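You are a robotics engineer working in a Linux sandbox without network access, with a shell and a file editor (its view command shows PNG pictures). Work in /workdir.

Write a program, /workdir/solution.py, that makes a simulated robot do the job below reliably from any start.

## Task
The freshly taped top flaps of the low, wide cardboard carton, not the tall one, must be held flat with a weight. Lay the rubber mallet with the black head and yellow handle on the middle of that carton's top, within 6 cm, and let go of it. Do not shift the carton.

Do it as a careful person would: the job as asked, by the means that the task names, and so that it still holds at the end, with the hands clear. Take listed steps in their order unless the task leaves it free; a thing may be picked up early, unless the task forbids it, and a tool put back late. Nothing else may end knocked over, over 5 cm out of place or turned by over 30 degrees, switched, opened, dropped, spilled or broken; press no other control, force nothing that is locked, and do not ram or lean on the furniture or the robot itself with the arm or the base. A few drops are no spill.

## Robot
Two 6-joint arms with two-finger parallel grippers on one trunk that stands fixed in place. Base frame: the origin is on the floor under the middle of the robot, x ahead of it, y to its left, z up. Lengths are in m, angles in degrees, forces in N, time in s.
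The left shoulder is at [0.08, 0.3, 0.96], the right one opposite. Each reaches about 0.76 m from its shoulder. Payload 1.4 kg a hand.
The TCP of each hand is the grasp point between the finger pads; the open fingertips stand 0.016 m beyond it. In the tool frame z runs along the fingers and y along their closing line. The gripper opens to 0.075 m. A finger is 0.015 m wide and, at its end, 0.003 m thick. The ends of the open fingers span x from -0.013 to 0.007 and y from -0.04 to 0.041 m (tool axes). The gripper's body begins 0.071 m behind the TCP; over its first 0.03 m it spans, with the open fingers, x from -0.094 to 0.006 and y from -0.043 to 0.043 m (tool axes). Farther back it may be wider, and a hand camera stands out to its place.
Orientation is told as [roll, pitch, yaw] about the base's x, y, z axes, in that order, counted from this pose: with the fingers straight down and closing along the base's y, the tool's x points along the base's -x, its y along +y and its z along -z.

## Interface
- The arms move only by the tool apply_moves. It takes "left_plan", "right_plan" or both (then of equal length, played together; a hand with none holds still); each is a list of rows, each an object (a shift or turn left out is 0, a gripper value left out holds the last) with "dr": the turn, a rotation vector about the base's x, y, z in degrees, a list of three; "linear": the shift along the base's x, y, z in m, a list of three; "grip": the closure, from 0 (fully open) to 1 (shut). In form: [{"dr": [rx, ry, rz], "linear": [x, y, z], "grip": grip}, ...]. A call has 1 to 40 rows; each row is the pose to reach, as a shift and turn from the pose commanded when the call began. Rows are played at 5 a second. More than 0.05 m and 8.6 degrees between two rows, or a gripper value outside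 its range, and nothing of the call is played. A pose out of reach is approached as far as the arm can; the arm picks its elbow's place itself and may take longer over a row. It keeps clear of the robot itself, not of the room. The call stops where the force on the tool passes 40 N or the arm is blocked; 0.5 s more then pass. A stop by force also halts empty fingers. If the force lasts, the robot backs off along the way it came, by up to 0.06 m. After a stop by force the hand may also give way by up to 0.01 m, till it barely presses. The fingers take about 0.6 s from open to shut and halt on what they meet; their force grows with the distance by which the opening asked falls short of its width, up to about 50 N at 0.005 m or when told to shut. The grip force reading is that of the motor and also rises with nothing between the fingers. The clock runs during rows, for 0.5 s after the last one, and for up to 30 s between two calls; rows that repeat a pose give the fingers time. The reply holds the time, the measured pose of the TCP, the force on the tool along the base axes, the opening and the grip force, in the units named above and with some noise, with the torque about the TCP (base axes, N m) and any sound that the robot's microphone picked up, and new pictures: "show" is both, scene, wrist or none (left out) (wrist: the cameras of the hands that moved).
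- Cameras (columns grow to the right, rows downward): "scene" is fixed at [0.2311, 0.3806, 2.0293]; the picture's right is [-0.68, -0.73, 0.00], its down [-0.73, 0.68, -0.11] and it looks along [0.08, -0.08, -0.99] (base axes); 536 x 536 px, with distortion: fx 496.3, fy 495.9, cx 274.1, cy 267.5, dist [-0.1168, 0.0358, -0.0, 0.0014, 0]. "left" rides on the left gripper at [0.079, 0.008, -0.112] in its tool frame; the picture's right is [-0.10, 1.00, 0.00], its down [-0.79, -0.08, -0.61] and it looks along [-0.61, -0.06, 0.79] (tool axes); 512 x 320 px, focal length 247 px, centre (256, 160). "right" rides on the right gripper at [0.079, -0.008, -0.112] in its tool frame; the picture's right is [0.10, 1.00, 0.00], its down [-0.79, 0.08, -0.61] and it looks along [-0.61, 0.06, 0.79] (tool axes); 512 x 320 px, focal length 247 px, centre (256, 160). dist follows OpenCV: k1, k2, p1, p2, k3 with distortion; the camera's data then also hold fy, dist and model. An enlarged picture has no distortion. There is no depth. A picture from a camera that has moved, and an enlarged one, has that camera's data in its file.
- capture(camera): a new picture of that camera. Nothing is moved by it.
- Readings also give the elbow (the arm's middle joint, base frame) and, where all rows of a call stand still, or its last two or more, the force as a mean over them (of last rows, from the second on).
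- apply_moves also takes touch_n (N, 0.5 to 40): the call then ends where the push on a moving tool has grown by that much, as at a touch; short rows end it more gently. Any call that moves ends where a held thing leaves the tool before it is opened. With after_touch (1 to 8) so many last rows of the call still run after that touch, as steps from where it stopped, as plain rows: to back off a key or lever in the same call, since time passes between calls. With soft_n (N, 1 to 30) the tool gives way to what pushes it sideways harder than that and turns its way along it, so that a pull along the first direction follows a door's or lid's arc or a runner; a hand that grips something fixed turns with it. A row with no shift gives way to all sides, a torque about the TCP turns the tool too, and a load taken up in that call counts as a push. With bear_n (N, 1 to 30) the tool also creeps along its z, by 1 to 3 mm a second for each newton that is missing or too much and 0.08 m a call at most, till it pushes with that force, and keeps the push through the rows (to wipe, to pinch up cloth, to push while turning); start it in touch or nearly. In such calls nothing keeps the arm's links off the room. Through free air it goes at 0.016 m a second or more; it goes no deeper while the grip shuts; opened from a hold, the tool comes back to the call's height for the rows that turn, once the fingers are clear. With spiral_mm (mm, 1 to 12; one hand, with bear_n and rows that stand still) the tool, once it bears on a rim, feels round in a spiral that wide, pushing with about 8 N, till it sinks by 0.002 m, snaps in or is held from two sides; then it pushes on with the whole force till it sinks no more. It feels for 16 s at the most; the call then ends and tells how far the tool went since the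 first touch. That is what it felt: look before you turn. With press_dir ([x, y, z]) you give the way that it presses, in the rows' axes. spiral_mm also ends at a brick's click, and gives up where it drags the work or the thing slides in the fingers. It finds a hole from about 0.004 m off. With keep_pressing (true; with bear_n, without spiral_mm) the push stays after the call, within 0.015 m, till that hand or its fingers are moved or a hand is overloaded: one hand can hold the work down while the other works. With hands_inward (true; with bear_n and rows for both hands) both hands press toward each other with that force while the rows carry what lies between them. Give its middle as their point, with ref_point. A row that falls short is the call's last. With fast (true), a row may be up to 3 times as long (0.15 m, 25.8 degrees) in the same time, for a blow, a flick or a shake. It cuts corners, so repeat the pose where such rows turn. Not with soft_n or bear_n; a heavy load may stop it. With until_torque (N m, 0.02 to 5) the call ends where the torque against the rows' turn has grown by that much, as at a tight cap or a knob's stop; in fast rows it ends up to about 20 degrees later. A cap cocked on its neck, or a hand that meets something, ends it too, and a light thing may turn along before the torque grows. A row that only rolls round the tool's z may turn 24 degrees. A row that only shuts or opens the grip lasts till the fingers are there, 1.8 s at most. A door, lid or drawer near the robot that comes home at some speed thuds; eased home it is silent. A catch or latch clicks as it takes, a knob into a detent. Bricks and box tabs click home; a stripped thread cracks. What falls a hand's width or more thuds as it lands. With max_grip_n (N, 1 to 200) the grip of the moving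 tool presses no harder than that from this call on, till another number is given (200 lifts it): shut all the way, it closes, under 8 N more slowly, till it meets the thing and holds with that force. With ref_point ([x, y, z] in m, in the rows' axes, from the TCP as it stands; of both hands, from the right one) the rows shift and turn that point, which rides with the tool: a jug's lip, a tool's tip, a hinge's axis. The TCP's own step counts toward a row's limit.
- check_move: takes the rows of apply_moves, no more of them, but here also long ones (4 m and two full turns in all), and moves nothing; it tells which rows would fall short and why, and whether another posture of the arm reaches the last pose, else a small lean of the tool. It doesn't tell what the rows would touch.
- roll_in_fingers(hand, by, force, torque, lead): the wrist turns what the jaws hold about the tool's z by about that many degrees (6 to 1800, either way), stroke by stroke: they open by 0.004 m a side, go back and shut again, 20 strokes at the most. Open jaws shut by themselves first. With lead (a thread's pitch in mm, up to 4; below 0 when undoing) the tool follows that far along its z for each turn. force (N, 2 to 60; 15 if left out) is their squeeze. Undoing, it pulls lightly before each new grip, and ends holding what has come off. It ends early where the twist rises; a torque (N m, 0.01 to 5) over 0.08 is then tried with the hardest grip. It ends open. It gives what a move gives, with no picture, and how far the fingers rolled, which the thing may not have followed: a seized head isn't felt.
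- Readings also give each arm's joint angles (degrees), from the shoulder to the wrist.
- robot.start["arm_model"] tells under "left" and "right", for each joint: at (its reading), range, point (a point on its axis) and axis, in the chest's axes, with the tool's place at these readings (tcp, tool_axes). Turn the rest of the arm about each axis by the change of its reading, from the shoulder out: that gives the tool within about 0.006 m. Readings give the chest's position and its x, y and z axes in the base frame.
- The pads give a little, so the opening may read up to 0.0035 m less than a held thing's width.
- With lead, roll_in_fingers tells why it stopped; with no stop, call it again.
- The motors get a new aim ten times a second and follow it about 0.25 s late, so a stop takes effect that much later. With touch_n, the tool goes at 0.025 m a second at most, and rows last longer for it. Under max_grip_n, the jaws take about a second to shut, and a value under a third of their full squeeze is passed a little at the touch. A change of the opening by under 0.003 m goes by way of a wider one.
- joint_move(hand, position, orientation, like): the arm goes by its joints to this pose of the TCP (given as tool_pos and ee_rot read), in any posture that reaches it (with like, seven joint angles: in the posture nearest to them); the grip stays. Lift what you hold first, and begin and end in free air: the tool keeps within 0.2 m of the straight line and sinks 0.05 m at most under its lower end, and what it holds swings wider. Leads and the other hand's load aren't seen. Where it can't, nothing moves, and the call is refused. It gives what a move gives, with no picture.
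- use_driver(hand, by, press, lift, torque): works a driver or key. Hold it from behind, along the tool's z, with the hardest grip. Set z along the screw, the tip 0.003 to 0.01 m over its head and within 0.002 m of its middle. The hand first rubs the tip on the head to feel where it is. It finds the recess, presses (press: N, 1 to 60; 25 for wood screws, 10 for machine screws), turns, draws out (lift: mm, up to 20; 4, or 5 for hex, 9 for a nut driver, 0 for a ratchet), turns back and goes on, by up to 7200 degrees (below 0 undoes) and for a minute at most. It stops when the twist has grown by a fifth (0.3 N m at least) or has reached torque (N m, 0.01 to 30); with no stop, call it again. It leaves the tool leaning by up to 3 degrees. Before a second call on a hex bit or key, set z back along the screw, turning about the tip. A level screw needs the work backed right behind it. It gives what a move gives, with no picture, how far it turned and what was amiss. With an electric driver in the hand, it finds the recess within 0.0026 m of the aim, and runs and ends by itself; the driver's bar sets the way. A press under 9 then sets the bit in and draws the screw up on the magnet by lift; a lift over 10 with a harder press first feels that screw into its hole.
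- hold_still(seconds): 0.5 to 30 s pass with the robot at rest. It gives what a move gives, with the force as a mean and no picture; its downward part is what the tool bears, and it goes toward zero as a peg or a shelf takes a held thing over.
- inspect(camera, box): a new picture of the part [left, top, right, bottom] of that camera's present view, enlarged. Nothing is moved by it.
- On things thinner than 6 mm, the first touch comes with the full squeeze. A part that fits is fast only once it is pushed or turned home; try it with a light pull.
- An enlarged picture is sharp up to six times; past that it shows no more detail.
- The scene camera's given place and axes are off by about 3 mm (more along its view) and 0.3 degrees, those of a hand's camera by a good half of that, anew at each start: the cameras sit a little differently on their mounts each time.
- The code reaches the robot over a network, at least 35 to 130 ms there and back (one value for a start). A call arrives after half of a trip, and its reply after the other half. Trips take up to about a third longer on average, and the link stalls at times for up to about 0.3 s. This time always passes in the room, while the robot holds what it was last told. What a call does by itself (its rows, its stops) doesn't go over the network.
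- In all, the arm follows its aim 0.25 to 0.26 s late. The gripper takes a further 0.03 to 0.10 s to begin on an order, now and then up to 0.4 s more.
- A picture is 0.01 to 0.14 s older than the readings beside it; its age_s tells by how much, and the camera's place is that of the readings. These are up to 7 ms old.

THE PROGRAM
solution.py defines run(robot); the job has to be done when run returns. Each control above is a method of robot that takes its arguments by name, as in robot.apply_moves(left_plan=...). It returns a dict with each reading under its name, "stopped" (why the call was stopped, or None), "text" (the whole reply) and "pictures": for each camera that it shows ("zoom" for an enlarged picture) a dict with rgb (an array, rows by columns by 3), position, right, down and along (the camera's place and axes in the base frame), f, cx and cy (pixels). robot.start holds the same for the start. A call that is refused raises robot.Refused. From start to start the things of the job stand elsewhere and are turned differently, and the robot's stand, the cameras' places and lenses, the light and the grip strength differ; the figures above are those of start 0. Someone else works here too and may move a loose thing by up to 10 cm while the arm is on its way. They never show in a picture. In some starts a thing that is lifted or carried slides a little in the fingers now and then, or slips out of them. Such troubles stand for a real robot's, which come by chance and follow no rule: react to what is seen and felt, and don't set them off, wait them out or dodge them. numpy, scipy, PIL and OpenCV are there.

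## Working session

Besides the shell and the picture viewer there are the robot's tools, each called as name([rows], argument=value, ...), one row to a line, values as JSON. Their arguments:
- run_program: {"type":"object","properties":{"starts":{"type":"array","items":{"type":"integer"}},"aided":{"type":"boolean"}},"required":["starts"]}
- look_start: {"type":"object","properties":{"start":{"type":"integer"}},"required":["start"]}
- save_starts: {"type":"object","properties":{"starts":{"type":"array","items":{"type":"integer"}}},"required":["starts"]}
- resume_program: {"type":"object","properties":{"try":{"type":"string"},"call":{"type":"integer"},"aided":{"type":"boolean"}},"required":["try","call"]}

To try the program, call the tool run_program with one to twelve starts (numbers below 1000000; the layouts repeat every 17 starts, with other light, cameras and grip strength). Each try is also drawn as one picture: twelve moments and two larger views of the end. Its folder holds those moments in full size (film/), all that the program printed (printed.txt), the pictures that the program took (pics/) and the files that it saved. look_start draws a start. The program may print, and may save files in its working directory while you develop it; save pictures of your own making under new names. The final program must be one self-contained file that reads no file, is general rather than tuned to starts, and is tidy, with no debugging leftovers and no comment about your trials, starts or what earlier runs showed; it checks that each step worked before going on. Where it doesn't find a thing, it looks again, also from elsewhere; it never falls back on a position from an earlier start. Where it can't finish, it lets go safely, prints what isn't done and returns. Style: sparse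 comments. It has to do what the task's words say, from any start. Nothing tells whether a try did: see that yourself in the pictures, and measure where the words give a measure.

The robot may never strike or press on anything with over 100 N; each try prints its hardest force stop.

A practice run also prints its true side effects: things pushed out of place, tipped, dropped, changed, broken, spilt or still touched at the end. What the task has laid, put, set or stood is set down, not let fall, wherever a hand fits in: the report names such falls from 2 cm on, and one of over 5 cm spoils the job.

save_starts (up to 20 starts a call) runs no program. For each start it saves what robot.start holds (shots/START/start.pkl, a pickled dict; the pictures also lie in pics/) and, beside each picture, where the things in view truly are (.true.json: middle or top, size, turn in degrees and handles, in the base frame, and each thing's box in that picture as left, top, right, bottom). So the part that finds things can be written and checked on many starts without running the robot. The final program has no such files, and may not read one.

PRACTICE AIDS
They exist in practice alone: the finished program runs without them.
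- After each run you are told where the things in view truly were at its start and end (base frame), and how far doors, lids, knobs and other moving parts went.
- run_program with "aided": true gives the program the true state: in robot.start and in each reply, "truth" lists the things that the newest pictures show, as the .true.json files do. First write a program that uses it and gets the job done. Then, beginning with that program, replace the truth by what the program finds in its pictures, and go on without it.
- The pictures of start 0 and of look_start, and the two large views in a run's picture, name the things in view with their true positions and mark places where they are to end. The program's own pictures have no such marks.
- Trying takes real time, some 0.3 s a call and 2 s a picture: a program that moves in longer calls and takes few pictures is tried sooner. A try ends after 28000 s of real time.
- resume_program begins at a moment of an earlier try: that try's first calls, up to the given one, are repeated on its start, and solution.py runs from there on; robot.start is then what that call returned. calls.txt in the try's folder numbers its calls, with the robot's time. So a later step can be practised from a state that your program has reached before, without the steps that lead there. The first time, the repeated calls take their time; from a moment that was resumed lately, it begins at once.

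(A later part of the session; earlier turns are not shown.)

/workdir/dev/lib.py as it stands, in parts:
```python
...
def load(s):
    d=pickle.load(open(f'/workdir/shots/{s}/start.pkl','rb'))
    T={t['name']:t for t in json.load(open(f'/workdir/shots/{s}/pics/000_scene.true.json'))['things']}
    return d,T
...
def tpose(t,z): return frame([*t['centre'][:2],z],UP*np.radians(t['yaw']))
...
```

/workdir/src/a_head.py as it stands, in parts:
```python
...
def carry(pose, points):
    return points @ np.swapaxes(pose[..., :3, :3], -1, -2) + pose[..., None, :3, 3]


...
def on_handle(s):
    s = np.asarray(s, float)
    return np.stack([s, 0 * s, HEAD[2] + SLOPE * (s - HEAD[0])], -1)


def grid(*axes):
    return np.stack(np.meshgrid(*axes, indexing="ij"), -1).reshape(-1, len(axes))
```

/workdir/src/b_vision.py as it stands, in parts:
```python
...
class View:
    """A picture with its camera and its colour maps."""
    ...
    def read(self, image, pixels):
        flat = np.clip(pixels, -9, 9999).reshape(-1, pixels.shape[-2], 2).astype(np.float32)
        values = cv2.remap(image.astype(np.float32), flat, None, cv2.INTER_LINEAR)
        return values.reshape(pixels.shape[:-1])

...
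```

```bash
cd /workdir && cat dev/lib.py dev/kin.py dev/base.py dev/t5.py dev/t3.py dev/show.sh; cat solution.py
```

```text
import glob,pickle,json,time,sys
for f in sorted(glob.glob('/workdir/src/*.py')): exec(compile(open(f).read(),f,'exec'))
np.set_printoptions(precision=3,suppress=True,linewidth=200)
def load(s):
    d=pickle.load(open(f'/workdir/shots/{s}/start.pkl','rb'))
    T={t['name']:t for t in json.load(open(f'/workdir/shots/{s}/pics/000_scene.true.json'))['things']}
    return d,T
def pic(path):
    c=json.load(open(path[:-4]+'.json')); c['rgb']=cv2.imread(path)[:,:,::-1]; return c
def tpose(t,z): return frame([*t['centre'][:2],z],UP*np.radians(t['yaw']))
def draw(view,im,parts,col,k=1):
    for p in parts:
        px=(view.project(p)+0.5)*k-0.5
        cv2.polylines(im,[cv2.convexHull((np.clip(px,-3000,3000)*16).astype(np.int32))],True,col,1,cv2.LINE_AA,4)
def tile(ims,n):
    ims=list(ims); 
    while len(ims)%n: ims.append(ims[0]*0)
    return np.vstack([np.hstack(ims[i:i+n]) for i in range(0,len(ims),n)])
import numpy as np
class Arm:
    def __init__(s,start,h):
        m=start['arm_model'][h]; P=np.array(m['point'])+np.array(start['chest position']); A=np.array(m['axis'])
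        s.base=P[0][:2]; s.z0=P[1][2]; s.off=np.linalg.norm(P[1][:2]-P[0][:2])
        s.l1=np.linalg.norm(P[3]-P[1]); s.l2=np.linalg.norm(P[4]-P[3])
        u=np.cross(A[4],A[5]); s.l3=abs((P[5]-P[4])@u)
        T=np.array(m['tool_axes']); tcp=np.array(m['tcp'])+np.array(start['chest position'])
        sw=P[5]-A[5]*((P[5]-P[4])@A[5])
        s.t=T@(tcp-sw)
    def ik(s,p,R):
        """p (...,3), R (...,3,3) -> azimuth, shoulder elev, elbow bend, wrist pitch, swing, roll, stretch"""
        c=p-R@s.t
        d=c[...,:2]-s.base; az=np.arctan2(d[...,1],d[...,0]); rad=np.hypot(d[...,0],d[...,1])
        e=np.stack([np.cos(az),np.sin(az),0*az],-1); n=np.stack([-np.sin(az),np.cos(az),0*az],-1)
        z=R[...,2]; swing=np.arcsin(np.clip((z*n).sum(-1),-1,1)); el=np.arctan2(z[...,2],(z*e).sum(-1))
        wr=rad-s.off-s.l3*np.cos(el); wz=c[...,2]-s.z0-s.l3*np.sin(el)
        L=np.hypot(wr,wz)
        bend=np.arccos(np.clip((L**2-s.l1**2-s.l2**2)/(2*s.l1*s.l2),-1,1))
        up=np.arctan2(wz,wr)+np.arctan2(s.l2*np.sin(bend),s.l1+s.l2*np.cos(bend))
        pitch=(up-bend)-el
        x0=e*np.sin(el)[...,None]; x0[...,2]=-np.cos(el)
        y0=np.cross(z,x0); x=R[...,0]
        roll=np.arctan2((x*y0).sum(-1),(x*x0).sum(-1))
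        return np.degrees(np.stack([az,up,bend,pitch,swing,roll],-1)),L
import numpy as np, cv2, pickle
from scipy.spatial.transform import Rotation as Rot
R0=np.diag([-1.,1.,-1.])
def rot(v): return Rot.from_rotvec(np.radians(v)).as_matrix()
def pose(r,h): return np.array(r[h+'_tool_pos']), Rot.from_euler('xyz',r[h+'_ee_rot'],degrees=True).as_matrix()@R0
def rows(dp,dr,grip=None,step=0.04,astep=7,hold=0):
    n=int(max(1,np.ceil(np.linalg.norm(dp)/step),np.ceil(np.linalg.norm(dr)/astep)))
    out=[dict(linear=list(map(float,np.array(dp)*k/n)),dr=list(map(float,np.array(dr)*k/n))) for k in list(range(1,n+1))+[n]*hold]
    if grip is not None:
        for o in out:o['grip']=grip
    return out
class B:
    def __init__(s,robot): s.robot=robot; s.r=robot.start; s.log=[]
    def go(s,h,p,R=None,grip=None,step=0.04,hold=0,**k):
        p0,Ra=pose(s.r,h)
        dr=np.zeros(3) if R is None else Rot.from_matrix(R@Ra.T).as_rotvec(degrees=True)
        s.r=s.robot.apply_moves(**{h+'_plan':rows(np.array(p)-p0,dr,grip,step,hold=hold)},**k); s.pr(h,p); return s.r
    def rel(s,h,dp,dr=(0,0,0),grip=None,step=0.04,hold=0,**k):
        s.r=s.robot.apply_moves(**{h+'_plan':rows(dp,dr,grip,step,hold=hold)},**k); s.pr(h,dp); return s.r
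    def pr(s,h,p):
        r=s.r; print('t',r['time'],'aim',np.round(p,3),'pos',r[h+'_tool_pos'],r[h+'_ee_rot'],'F',r[h+'_contact_force'],'T',r[h+'_wrist_torque'],'gap',r[h+'_finger_gap'],r[h+'_gripper_force'],'q',r[h+'_joint angles'],r['stopped'])
        for t in r.get('truth',[]) or []:
            if 'mallet' in str(t): print('     ',t)
exec(open('dev/lib.py').read())
for s in range(57):
    d,T=load(s); v=View(d['pictures']['scene']); t=time.time()
    m=find_mallet(v,0.81); t1=time.time(); c=find_carton(v,(m.pose[2,3] if m else 0.81)+0.137); t2=time.time()
    o=f'{s:2d} {t1-t:.1f} {t2-t1:.1f} '
    if m:
        e=difference(tpose(T['rubber mallet'],0.79),m.pose); o+=f'M {np.round(e[0]*1000)} {np.degrees(e[1][2]):.1f} ag {m.agree:.2f} {np.round(m.like,2)}'
    else: o+='M none'
    if c:
        e=difference(tpose(T['carton'],0.927),c.pose); o+=f'  C {np.round(e[0]*1000)} {(np.degrees(e[1][2])+90)%180-90:.1f} {c.agree:.2f} {c.spread[:3]*1000} {c.filled:.2f}'
    else: o+=' C none'
    print(o)
import sys; sys.path.insert(0,'dev')
from base import *; from kin import *
np.set_printoptions(precision=3,suppress=True,linewidth=200)
st=pickle.load(open('shots/3/start.pkl','rb')); arm=Arm(st,'left')
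def finger(gap):
    pts=[]
    for z,x0,t in [(0.016,-0.006,0.003),(0.008,-0.012,0.006),(0.001,-0.018,0.009),(-0.01,-0.028,0.013),(-0.019,-0.037,0.017),(-0.028,-0.048,0.021),(-0.036,-0.06,0.025),(-0.05,-0.088,0.033),(-0.068,-0.09,0.035)]:
        for x in np.linspace(x0,0.007,5):
            for sg in(1,-1):
                pts+= [(x,sg*gap/2,z),(x,sg*(gap/2+t),z)]
    return np.array(pts)
body=np.array([(x,y,z) for x in np.linspace(-0.094,0.006,5) for y in(-0.043,0,0.043) for z in(-0.071,-0.101)])
cam=np.array([(x,0.008,-0.122) for x in np.linspace(0,0.088,6)])
def sd_head(P):
    r=np.hypot(P[:,0]-0.1305,P[:,2]-0.029)-0.029; a=abs(P[:,1])-0.0505
    return np.hypot(np.maximum(r,0),np.maximum(a,0))+np.minimum(np.maximum(r,a),0)
def sd_handle(P):
    s=np.clip(P[:,0],-0.145,0.11); return np.sqrt((P[:,0]-s)**2+P[:,1]**2+(P[:,2]-(0.021+0.061*s))**2)-np.where(s<-0.05,0.016,0.0115)
def reach(p,R):
    best=(0,)
    yaw=np.arange(0,360,5.); D=np.arange(0.4,0.85,0.005)
    Y=Rot.from_euler('z',yaw[:,None],degrees=True).as_matrix()
    C=np.stack([0.08+D,0.3+0*D,0.927+0*D],-1)
    P=(Y@p)[:,None]+C[None]; RR=np.broadcast_to((Y@R)[:,None],P.shape+(3,))
    q,L=arm.ik(P,RR); ok=(L<0.510)&(abs(q[...,5])<112)&(q[...,3]<99)&(abs(q[...,4])<75)
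    if not ok.any(): return best
    d=np.where(ok,D[None]-L*0.01,0); i,j=np.unravel_index(d.argmax(),d.shape)
    return D[j],yaw[i],q[i,j,4:]
res=[]
for kind in('handle','head'):
  for al in range(-45,46,5):
    for be in range(-60,61,5):
      for flip in(1,-1):
        ax=np.array([1,0,0.061]) if kind=='handle' else np.array([0,1.,0]); ax/=np.linalg.norm(ax)
        side=np.cross([0,0,1],ax); side/=np.linalg.norm(side); up=np.cross(ax,side)
        a,b=np.radians([al,be]); w=-up*np.cos(a)+side*np.sin(a); z=w*np.cos(b)+ax*np.sin(b)
        y=flip*np.cross(w,ax); x=np.cross(y,z); R=np.stack([x,y,z],1)
        for s in ([0.085,0.075,0.065,0.055,0.045] if kind=='handle' else [0,0.024,-0.024,0.03,-0.03]):
            c=np.array([s,0,0.021+0.061*s]) if kind=='handle' else np.array([0.1305,s,0.029])
            gap=0.033 if kind=='handle' else 0.064
            F=finger(gap)@R.T
            k=(c[2]+F[:,2].min()-0.002)/-w[2]; p=c+w*k
            e=((F+p-c)@w).max()
            A=np.vstack([F,body@R.T])+p; K=cam@R.T+p
            other=sd_head(A).min() if kind=='handle' else sd_handle(A).min()
            cl=min(K[:,2].min(),sd_head(K).min(),sd_handle(K).min())-0.015
            if e>0.008 and other>0.003 and cl>0.01: res.append((kind,al,be,flip,s,round(e,3),round(other,3),round(cl,3),reach(p,R)))
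for kind in('handle','head'):
    r=sorted([x for x in res if x[0]==kind],key=lambda x:-x[-1][0])
    for x in r[:14]: print(x)
    print()
for lim in (0,10,20,30):
  for kind in('handle','head'):
    r=sorted([x for x in res if x[0]==kind and abs(x[1])<=lim],key=lambda x:-x[-1][0])
    print(lim); [print(x) for x in r[:3]]
for lim in (0,10,20,30,40):
  for kind in('handle','head'):
    r=sorted([x for x in res if x[0]==kind and abs(x[2])<=lim and abs(x[1])<=35],key=lambda x:-x[-1][0])
    print('b',lim); [print(x) for x in r[:2]]
cat $1/printed.txt | sed "s/{'name': 'rubber mallet', //; s/'size': \[0.319, 0.101, 0.058\], //" | grep -v "^right\|^chest\|^left_\|^time" | cut -c1-300 | python3 -c "
import sys
last=None
for l in sys.stdin:
    if l.startswith('     '):
        if l==last: continue
        last=l
    print(l.rstrip())"
import numpy as np, cv2, pickle
from scipy.spatial.transform import Rotation as Rot
R0=np.diag([-1.,1.,-1.])
def rot(v): return Rot.from_rotvec(np.radians(v)).as_matrix()
def pose(r,h): return np.array(r[h+'_tool_pos']), Rot.from_euler('xyz',r[h+'_ee_rot'],degrees=True).as_matrix()@R0
def rows(dp,dr,grip=None,step=0.04,astep=7,hold=0):
    n=int(max(1,np.ceil(np.linalg.norm(dp)/step),np.ceil(np.linalg.norm(dr)/astep)))
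    out=[dict(linear=list(map(float,np.array(dp)*k/n)),dr=list(map(float,np.array(dr)*k/n))) for k in list(range(1,n+1))+[n]*hold]
    if grip is not None:
        for o in out:o['grip']=grip
    return out
class B:
    def __init__(s,robot): s.robot=robot; s.r=robot.start; s.log=[]
    def go(s,h,p,R=None,grip=None,step=0.04,hold=0,**k):
        p0,Ra=pose(s.r,h)
        dr=np.zeros(3) if R is None else Rot.from_matrix(R@Ra.T).as_rotvec(degrees=True)
        s.r=s.robot.apply_moves(**{h+'_plan':rows(np.array(p)-p0,dr,grip,step,hold=hold)},**k); s.pr(h,p); return s.r
    def rel(s,h,dp,dr=(0,0,0),grip=None,step=0.04,hold=0,**k):
        s.r=s.robot.apply_moves(**{h+'_plan':rows(dp,dr,grip,step,hold=hold)},**k); s.pr(h,dp); return s.r
    def pr(s,h,p):
        r=s.r; print('t',r['time'],'aim',np.round(p,3),'pos',r[h+'_tool_pos'],r[h+'_ee_rot'],'F',r[h+'_contact_force'],'T',r[h+'_wrist_torque'],'gap',r[h+'_finger_gap'],r[h+'_gripper_force'],'q',r[h+'_joint angles'],r['stopped'])
        for t in r.get('truth',[]) or []:
            if 'mallet' in str(t): print('     ',t)
import numpy as np
class Arm:
    def __init__(s,start,h):
        m=start['arm_model'][h]; P=np.array(m['point'])+np.array(start['chest position']); A=np.array(m['axis'])
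        s.base=P[0][:2]; s.z0=P[1][2]; s.off=np.linalg.norm(P[1][:2]-P[0][:2])
        s.l1=np.linalg.norm(P[3]-P[1]); s.l2=np.linalg.norm(P[4]-P[3])
        u=np.cross(A[4],A[5]); s.l3=abs((P[5]-P[4])@u)
        T=np.array(m['tool_axes']); tcp=np.array(m['tcp'])+np.array(start['chest position'])
        sw=P[5]-A[5]*((P[5]-P[4])@A[5])
        s.t=T@(tcp-sw)
    def ik(s,p,R):
        """p (...,3), R (...,3,3) -> azimuth, shoulder elev, elbow bend, wrist pitch, swing, roll, stretch"""
        c=p-R@s.t
        d=c[...,:2]-s.base; az=np.arctan2(d[...,1],d[...,0]); rad=np.hypot(d[...,0],d[...,1])
        e=np.stack([np.cos(az),np.sin(az),0*az],-1); n=np.stack([-np.sin(az),np.cos(az),0*az],-1)
        z=R[...,2]; swing=np.arcsin(np.clip((z*n).sum(-1),-1,1)); el=np.arctan2(z[...,2],(z*e).sum(-1))
        wr=rad-s.off-s.l3*np.cos(el); wz=c[...,2]-s.z0-s.l3*np.sin(el)
        L=np.hypot(wr,wz)
        bend=np.arccos(np.clip((L**2-s.l1**2-s.l2**2)/(2*s.l1*s.l2),-1,1))
        up=np.arctan2(wz,wr)+np.arctan2(s.l2*np.sin(bend),s.l1+s.l2*np.cos(bend))
        pitch=(up-bend)-el
        x0=e*np.sin(el)[...,None]; x0[...,2]=-np.cos(el)
        y0=np.cross(z,x0); x=R[...,0]
        roll=np.arctan2((x*y0).sum(-1),(x*x0).sum(-1))
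        return np.degrees(np.stack([az,up,bend,pitch,swing,roll],-1)),L
def run(robot):
    b=B(robot); h='left'; arm=Arm(robot.start,h)
    def mal():
        r=robot.capture(camera='scene')
        t=[t for t in r['truth'] if 'mallet' in t['name']][0]; return np.array(t['centre']),t['yaw']
    b.rel(h,[-0.08,0,0.06])
    for s0,th in [(0.08,10),(0.03,10),(-0.03,10),(-0.11,10),(-0.11,45)]:
        c,yaw=mal(); d=np.array([np.cos(np.radians(yaw)),np.sin(np.radians(yaw)),0])
        R=rot([0,0,yaw])@rot([0,-th,0])@R0
        p=c+s0*d; p[2]=0.79+0.021
        print('==== ',s0,th,arm.ik(p+[0,0,0.1],R))
        b.go(h,p+[0,0,0.10],R); b.go(h,p+[0,0,0.04],R,show='wrist'); b.go(h,p-[0,0,0.02],R,step=0.005,touch_n=6,show='wrist')
        print(b.r['text'])
        b.rel(h,[0,0,0.003])
        b.rel(h,[0,0,0],grip=1.0,hold=3,show='wrist')
        b.rel(h,[0,0,0.06],step=0.008,hold=4,show='both')
        b.r=robot.hold_still(seconds=3); b.pr(h,p); mal(); b.rel(h,[0,0,0],show='wrist')
        b.rel(h,[0,0,-0.06],step=0.005,show='wrist')
        b.rel(h,[0,0,0],grip=0.0,hold=2)
        b.rel(h,[0,0,0.1])
```

```bash
cd /workdir && cat > dev/t6.py <<'E'
exec(open('dev/lib.py').read())
for s in range(17):
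    d,T=load(s)
    print(s, {k:(np.round(v.get('centre',v.get('top')),3).tolist(), round(v.get('yaw',0))) for k,v in T.items()}, d['left_tool_pos'], d['right_tool_pos'])
print(json.load(open('shots/0/pics/000_scene.true.json')))
E
python3 dev/t6.py; nproc; free -g
```

```text
0 {'rubber mallet': ([0.433, 0.191, 0.819], -7), 'carton': ([0.404, 0.55, 0.859], -73), 'tape measure': ([0.655, 0.25, 0.823], -90)} [0.4973, 0.2973, 0.8743] [0.3978, -0.3029, 0.8843]
1 {'rubber mallet': ([0.435, 0.167, 0.819], -99), 'carton': ([0.731, 0.089, 0.859], -94), 'tape measure': ([0.5, -0.171, 0.823], 180)} [0.3978, 0.2976, 0.8859] [0.3976, -0.3009, 0.8844]
2 {'rubber mallet': ([0.477, 0.304, 0.819], -166), 'carton': ([0.472, 0.582, 0.859], -179)} [0.1907, 0.6315, 0.8928] [0.3981, -0.3009, 0.8846]
3 {'rubber mallet': ([0.559, -0.123, 0.819], 124), 'carton': ([0.803, 0.066, 0.859], -128), 'tape measure': ([0.741, -0.246, 0.823], -135)} [0.3967, 0.2999, 0.8844] [0.3968, -0.3005, 0.8839]
4 {'rubber mallet': ([0.45, -0.069, 0.819], 125), 'carton': ([0.675, 0.191, 0.859], 52), 'tape measure': ([0.652, -0.228, 0.823], -135)} [0.3974, 0.2996, 0.8855] [0.398, -0.2981, 0.8844]
5 {'rubber mallet': ([0.408, -0.131, 0.819], 149), 'carton': ([0.648, 0.077, 0.859], -56), 'tape measure': ([0.652, -0.298, 0.823], -135)} [0.3991, 0.3028, 0.8844] [0.3949, -0.3028, 0.8843]
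6 {'rubber mallet': ([0.747, -0.318, 0.819], -132), 'carton': ([0.592, -0.002, 0.859], -102)} [0.3979, 0.301, 0.8845] [0.3972, -0.2991, 0.8842]
7 {'rubber mallet': ([0.523, -0.141, 0.819], -45), 'carton': ([0.631, 0.062, 0.859], -43), 'tape measure': ([0.742, -0.318, 0.823], -135)} [0.3973, 0.3006, 0.884] [0.3975, -0.3008, 0.8832]
8 {'rubber mallet': ([0.389, 0.016, 0.818], -42), 'carton': ([0.62, 0.176, 0.859], 149), 'tape measure': ([0.652, -0.158, 0.823], -135)} [0.3071, 0.3001, 0.8847] [0.3962, -0.302, 0.8841]
9 {'rubber mallet': ([0.457, -0.202, 0.819], 140), 'carton': ([0.665, 0.105, 0.859], 44), 'tape measure': ([0.65, -0.297, 0.823], -135)} [0.3935, 0.303, 0.8896] [0.3943, -0.3007, 0.8846]
10 {'rubber mallet': ([0.534, 0.245, 0.819], -174), 'carton': ([0.452, 0.508, 0.859], 176)} [0.3069, 0.2989, 0.885] [0.3984, -0.3005, 0.8843]
11 {'rubber mallet': ([0.525, -0.093, 0.819], 128), 'carton': ([0.803, 0.081, 0.859], -59), 'tape measure': ([0.813, -0.318, 0.823], -135)} [0.3976, 0.3013, 0.886] [0.3978, -0.3027, 0.8847]
12 {'rubber mallet': ([0.476, -0.144, 0.819], -45), 'carton': ([0.618, 0.107, 0.859], -38), 'tape measure': ([0.688, -0.264, 0.823], -135)} [0.3983, 0.3006, 0.8846] [0.3941, -0.3032, 0.8845]
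13 {'rubber mallet': ([0.547, -0.173, 0.819], 125), 'carton': ([0.683, 0.134, 0.859], -140), 'tape measure': ([0.718, -0.294, 0.823], -135)} [0.3981, 0.3025, 0.884] [0.394, -0.3007, 0.8842]
14 {'rubber mallet': ([0.379, 0.0, 0.819], 97), 'carton': ([0.684, -0.165, 0.859], 72), 'tape measure': ([0.416, -0.35, 0.823], 180)} [0.3987, 0.2977, 0.8861] [0.3992, -0.3002, 0.8847]
15 {'rubber mallet': ([0.489, -0.066, 0.819], -7), 'carton': ([0.804, 0.081, 0.859], -40), 'tape measure': ([0.79, -0.27, 0.823], -135)} [0.3972, 0.2997, 0.8857] [0.3973, -0.3025, 0.8845]
16 {'rubber mallet': ([0.487, -0.132, 0.819], 140), 'carton': ([0.783, 0.019, 0.859], 127), 'tape measure': ([0.742, -0.317, 0.823], -135)} [0.3973, 0.3002, 0.885] [0.397, -0.3026, 0.8846]
{'time_s': 0.0, 'things': [{'name': 'rubber mallet', 'centre': [0.433, 0.191, 0.819], 'size': [0.319, 0.101, 0.058], 'yaw': -7.0, 'tilt': 0, 'foot_top_z': [0.79, 0.848], 'handles': [[0.333, 0.203, 0.805]], 'box': [226, 150, 318, 261]}, {'name': 'carton', 'centre': [0.404, 0.55, 0.859], 'size': [0.38, 0.3, 0.137], 'yaw': -73.0, 'tilt': 0, 'foot_top_z': [0.79, 0.927], 'box': [70, 213, 267, 425]}, {'name': 'tape measure', 'centre': [0.655, 0.25, 0.823], 'size': [0.072, 0.032, 0.067], 'yaw': -90.0, 'tilt': 1, 'foot_top_z': [0.79, 0.857]}]}
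2
               total        used        free      shared  buff/cache   available
Mem:               3           0           3           0           0           3
Swap:              0           0           0
```

View /workdir/m0.png

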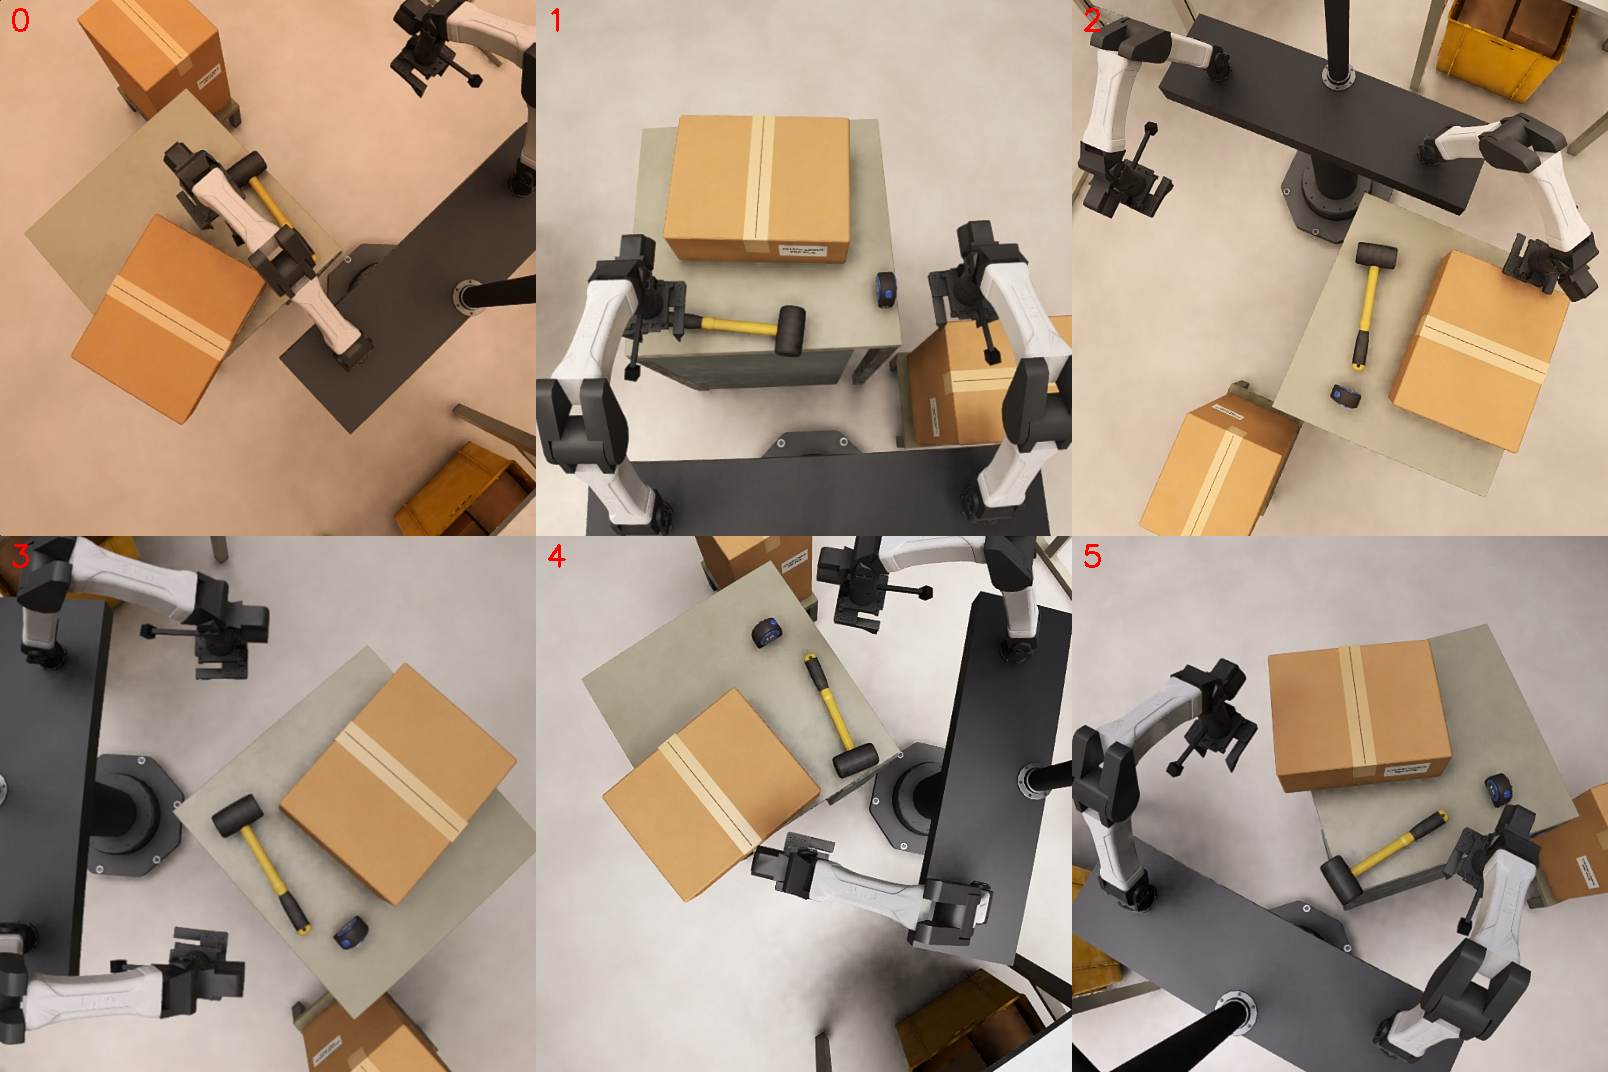

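View /workdir/m1.png

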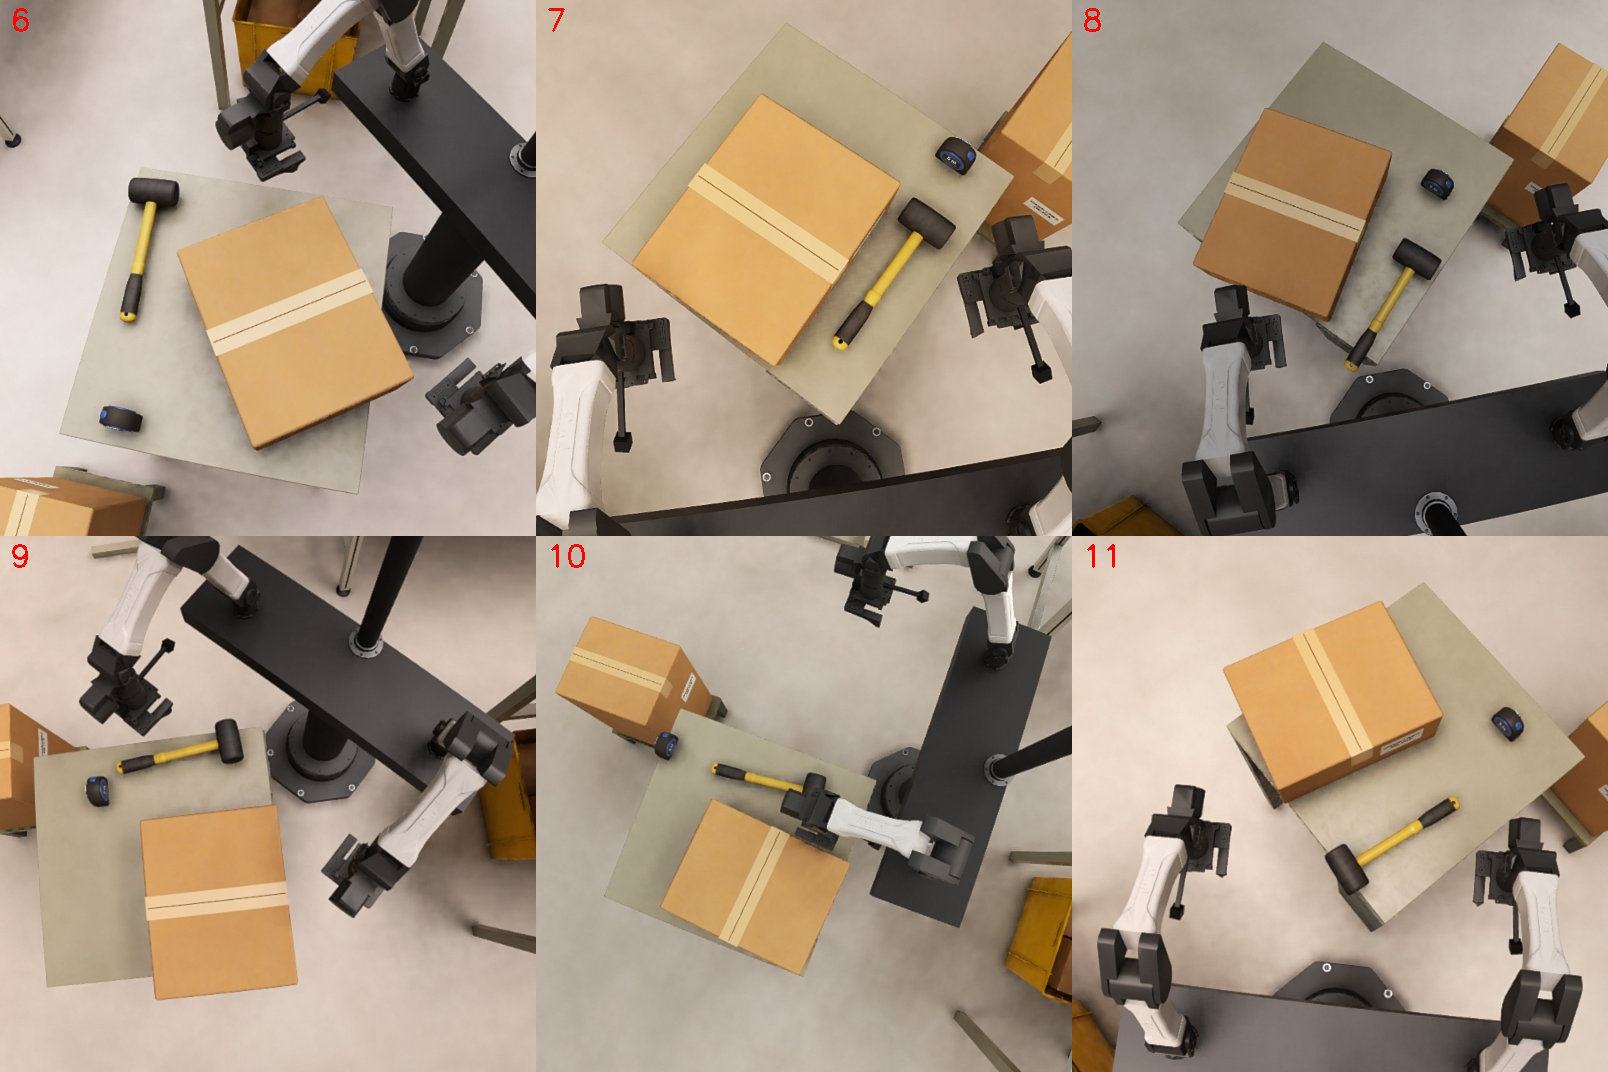

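View /workdir/m2.png

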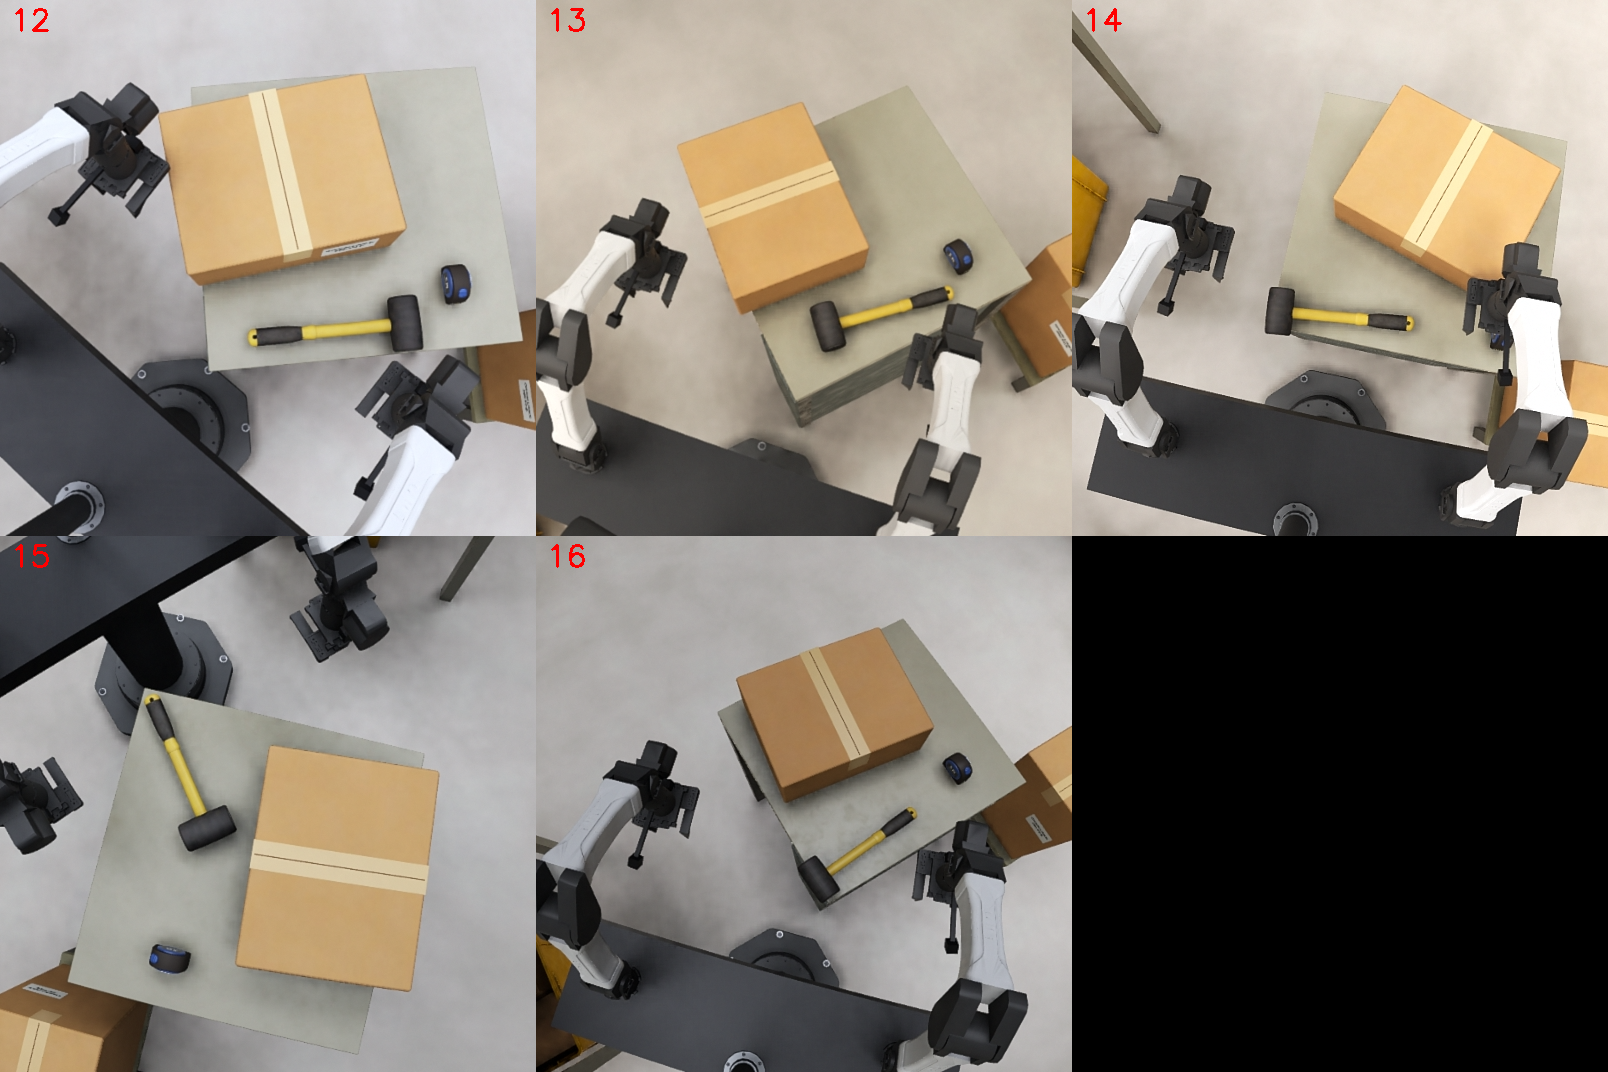

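```bash
cd /workdir && cat > dev/t6.py <<'E'
exec(open('dev/lib.py').read())
d,T=load(0)
for h in('left','right'):
    for k,v in d['arm_model'][h].items(): print(h,k,np.round(v,3).tolist())
print(set(str(load(s)[0]['arm_model']['left']['range']) for s in range(17)))
print(d.keys())
print({k:v for k,v in d['pictures']['left'].items() if k!='rgb'})
d,T=load(7); v=View(d['pictures']['scene'])
card = (v.red > 0.16) & (v.yellow < 0.5) & (v.light > -1.2)
print(v.white, card.sum(), np.percentile(v.light[card],[10,50,70,90]))
top=carry(tpose(T['carton'],0.927),grid([-.1,.1],[-.1,.1],[0.]))
print(v.at(v.red,top),v.at(v.yellow,top),v.at(v.light,top))
R=[]
for s in range(57):
    d,T=load(s); v=View(d['pictures']['scene'])
    top=carry(tpose(T['carton'],0.927),grid([-.15,-.1,.1,.15],[-.1,0,.1],[0.]))
    sh=carry(tpose(T['rubber mallet'],0.79),on_handle(np.linspace(-.04,.08,9))+[0,0,0.01])
    R.append([np.median(v.at(i,p)) for p in(top,sh) for i in (v.red,v.yellow,v.olive,v.light)])
R=np.array(R); print(R.min(0),R.max(0),np.median(R,0),sep='\n')
E
python3 dev/t6.py
```

```text
left at [0.27, 52.32, 0.0, 52.96, 74.69, 89.69, -0.37]
left range [[-148.0, 173.0], [-88.0, 118.0], [0.0, 0.0], [2.0, 175.0], [-88.0, 88.0], [2.0, 178.0], [-118.0, 118.0]]
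left point [[0.06, 0.3, -0.041], [0.08, 0.3, 0.0], [0.08, 0.3, 0.0], [0.289, 0.299, 0.161], [0.541, 0.298, 0.155], [0.581, 0.298, 0.081], [0.541, 0.298, 0.045]]
left axis [[0.0, 0.0, -1.0], [0.005, 1.0, 0.0], [0.0, 0.0, 0.0], [0.005, 1.0, 0.0], [0.005, 1.0, 0.0], [1.0, -0.005, 0.001], [-0.001, 0.005, 1.0]]Traceback (most recent call last):
  File "/workdir/dev/t6.py", line 4, in <module>
    for k,v in d['arm_model'][h].items(): print(h,k,np.round(v,3).tolist())
                                                    ~~~~~~~~^^^^^
    return _wrapfunc(a, 'round', decimals=decimals, out=out)
    return _wrapit(obj, method, *args, **kwds)
    result = getattr(arr, method)(*args, **kwds)
numpy._core._exceptions._UFuncOutputCastingError: Cannot cast ufunc 'multiply' output from dtype('float64') to dtype('bool') with casting rule 'same_kind'
```

```bash
cd /workdir && sed -i "s/print(h,k,np.round(v,3).tolist())/print(h,k,v)/" dev/t6.py && python3 dev/t6.py | cut -c1-420
```

```text
left at [0.27, 52.32, 0.0, 52.96, 74.69, 89.69, -0.37]
left range [[-148.0, 173.0], [-88.0, 118.0], [0.0, 0.0], [2.0, 175.0], [-88.0, 88.0], [2.0, 178.0], [-118.0, 118.0]]
left point [[0.06, 0.3, -0.0409], [0.08, 0.2999, 0.0], [0.08, 0.2999, 0.0], [0.2889, 0.2989, 0.1614], [0.5411, 0.2977, 0.1547], [0.5806, 0.2975, 0.0808], [0.5412, 0.2975, 0.0454]]
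left axis [[0.0, 0.0, -1.0], [0.0047, 1.0, 0.0], [0.0, 0.0, 0.0], [0.0047, 1.0, 0.0], [0.0047, 1.0, 0.0], [1.0, -0.0047, 0.0007], [-0.0007, 0.0054, 1.0]]
left slides [False, False, False, False, False, False, False]
left tcp [0.4973, 0.2973, -0.0856]
left tool_axes [[-0.9999, 0.0113, -0.0008], [0.0113, 0.9999, -0.0054], [0.0007, -0.0054, -1.0]]
right at [-0.27, 26.82, 0.0, 93.25, 59.8, 90.43, -0.26]
right range [[-148.0, 173.0], [-88.0, 118.0], [0.0, 0.0], [2.0, 175.0], [-88.0, 88.0], [2.0, 178.0], [-118.0, 118.0]]
right point [[0.06, -0.3, -0.0409], [0.08, -0.3001, 0.0], [0.08, -0.3001, 0.0], [0.1991, -0.3006, 0.2356], [0.4412, -0.3017, 0.1648], [0.4809, -0.302, 0.0909], [0.4415, -0.302, 0.0555]]
right axis [[0.0, 0.0, 1.0], [0.0046, 1.0, 0.0], [0.0, 0.0, 0.0], [0.0046, 1.0, 0.0], [0.0046, 1.0, 0.0], [-1.0, 0.0046, -0.0024], [0.0024, -0.0076, -1.0]]
right slides [False, False, False, False, False, False, False]
right tcp [0.3978, -0.303, -0.0756]
right tool_axes [[-1.0, 0.0001, -0.0024], [0.0001, 1.0, -0.0076], [0.0024, -0.0076, -1.0]]
{'[[-148.0, 173.0], [-88.0, 118.0], [0.0, 0.0], [2.0, 175.0], [-88.0, 88.0], [2.0, 178.0], [-118.0, 118.0]]'}
dict_keys(['stopped', 'text', 'time', 'left_tool_pos', 'left_ee_rot', 'left_contact_force', 'left_wrist_torque', 'left_finger_gap', 'left_gripper_force', 'left_joint angles', 'left_elbow', 'right_tool_pos', 'right_ee_rot', 'right_contact_force', 'right_wrist_torque', 'right_finger_gap', 'right_gripper_force', 'right_joint angles', 'right_elbow', 'chest position', 'chest axes', 'pictures', 'arm_model'])
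{'position': array([0.418, 0.307, 0.986]), 'right': array([ 0.11 ,  0.994, -0.004]), 'down': array([ 0.786, -0.085,  0.613]), 'along': array([ 0.609, -0.07 , -0.79 ]), 'f': 247.1, 'cx': 256.0, 'cy': 160.0, 'age_s': 0.068}
[5.357 5.262 5.151] 11931 [-0.776 -0.377 -0.236 -0.197]
[0.135 0.153 0.142 0.148] [0.23  0.224 0.211 0.219] [-0.115 -0.13  -0.133 -0.135]
[ 0.145  0.116  0.322 -0.383  0.051  0.404  0.473 -0.736]
[ 0.274  0.222  0.43  -0.109  0.174  0.781  0.909 -0.071]
[ 0.185  0.184  0.372 -0.211  0.098  0.651  0.755 -0.252]
```

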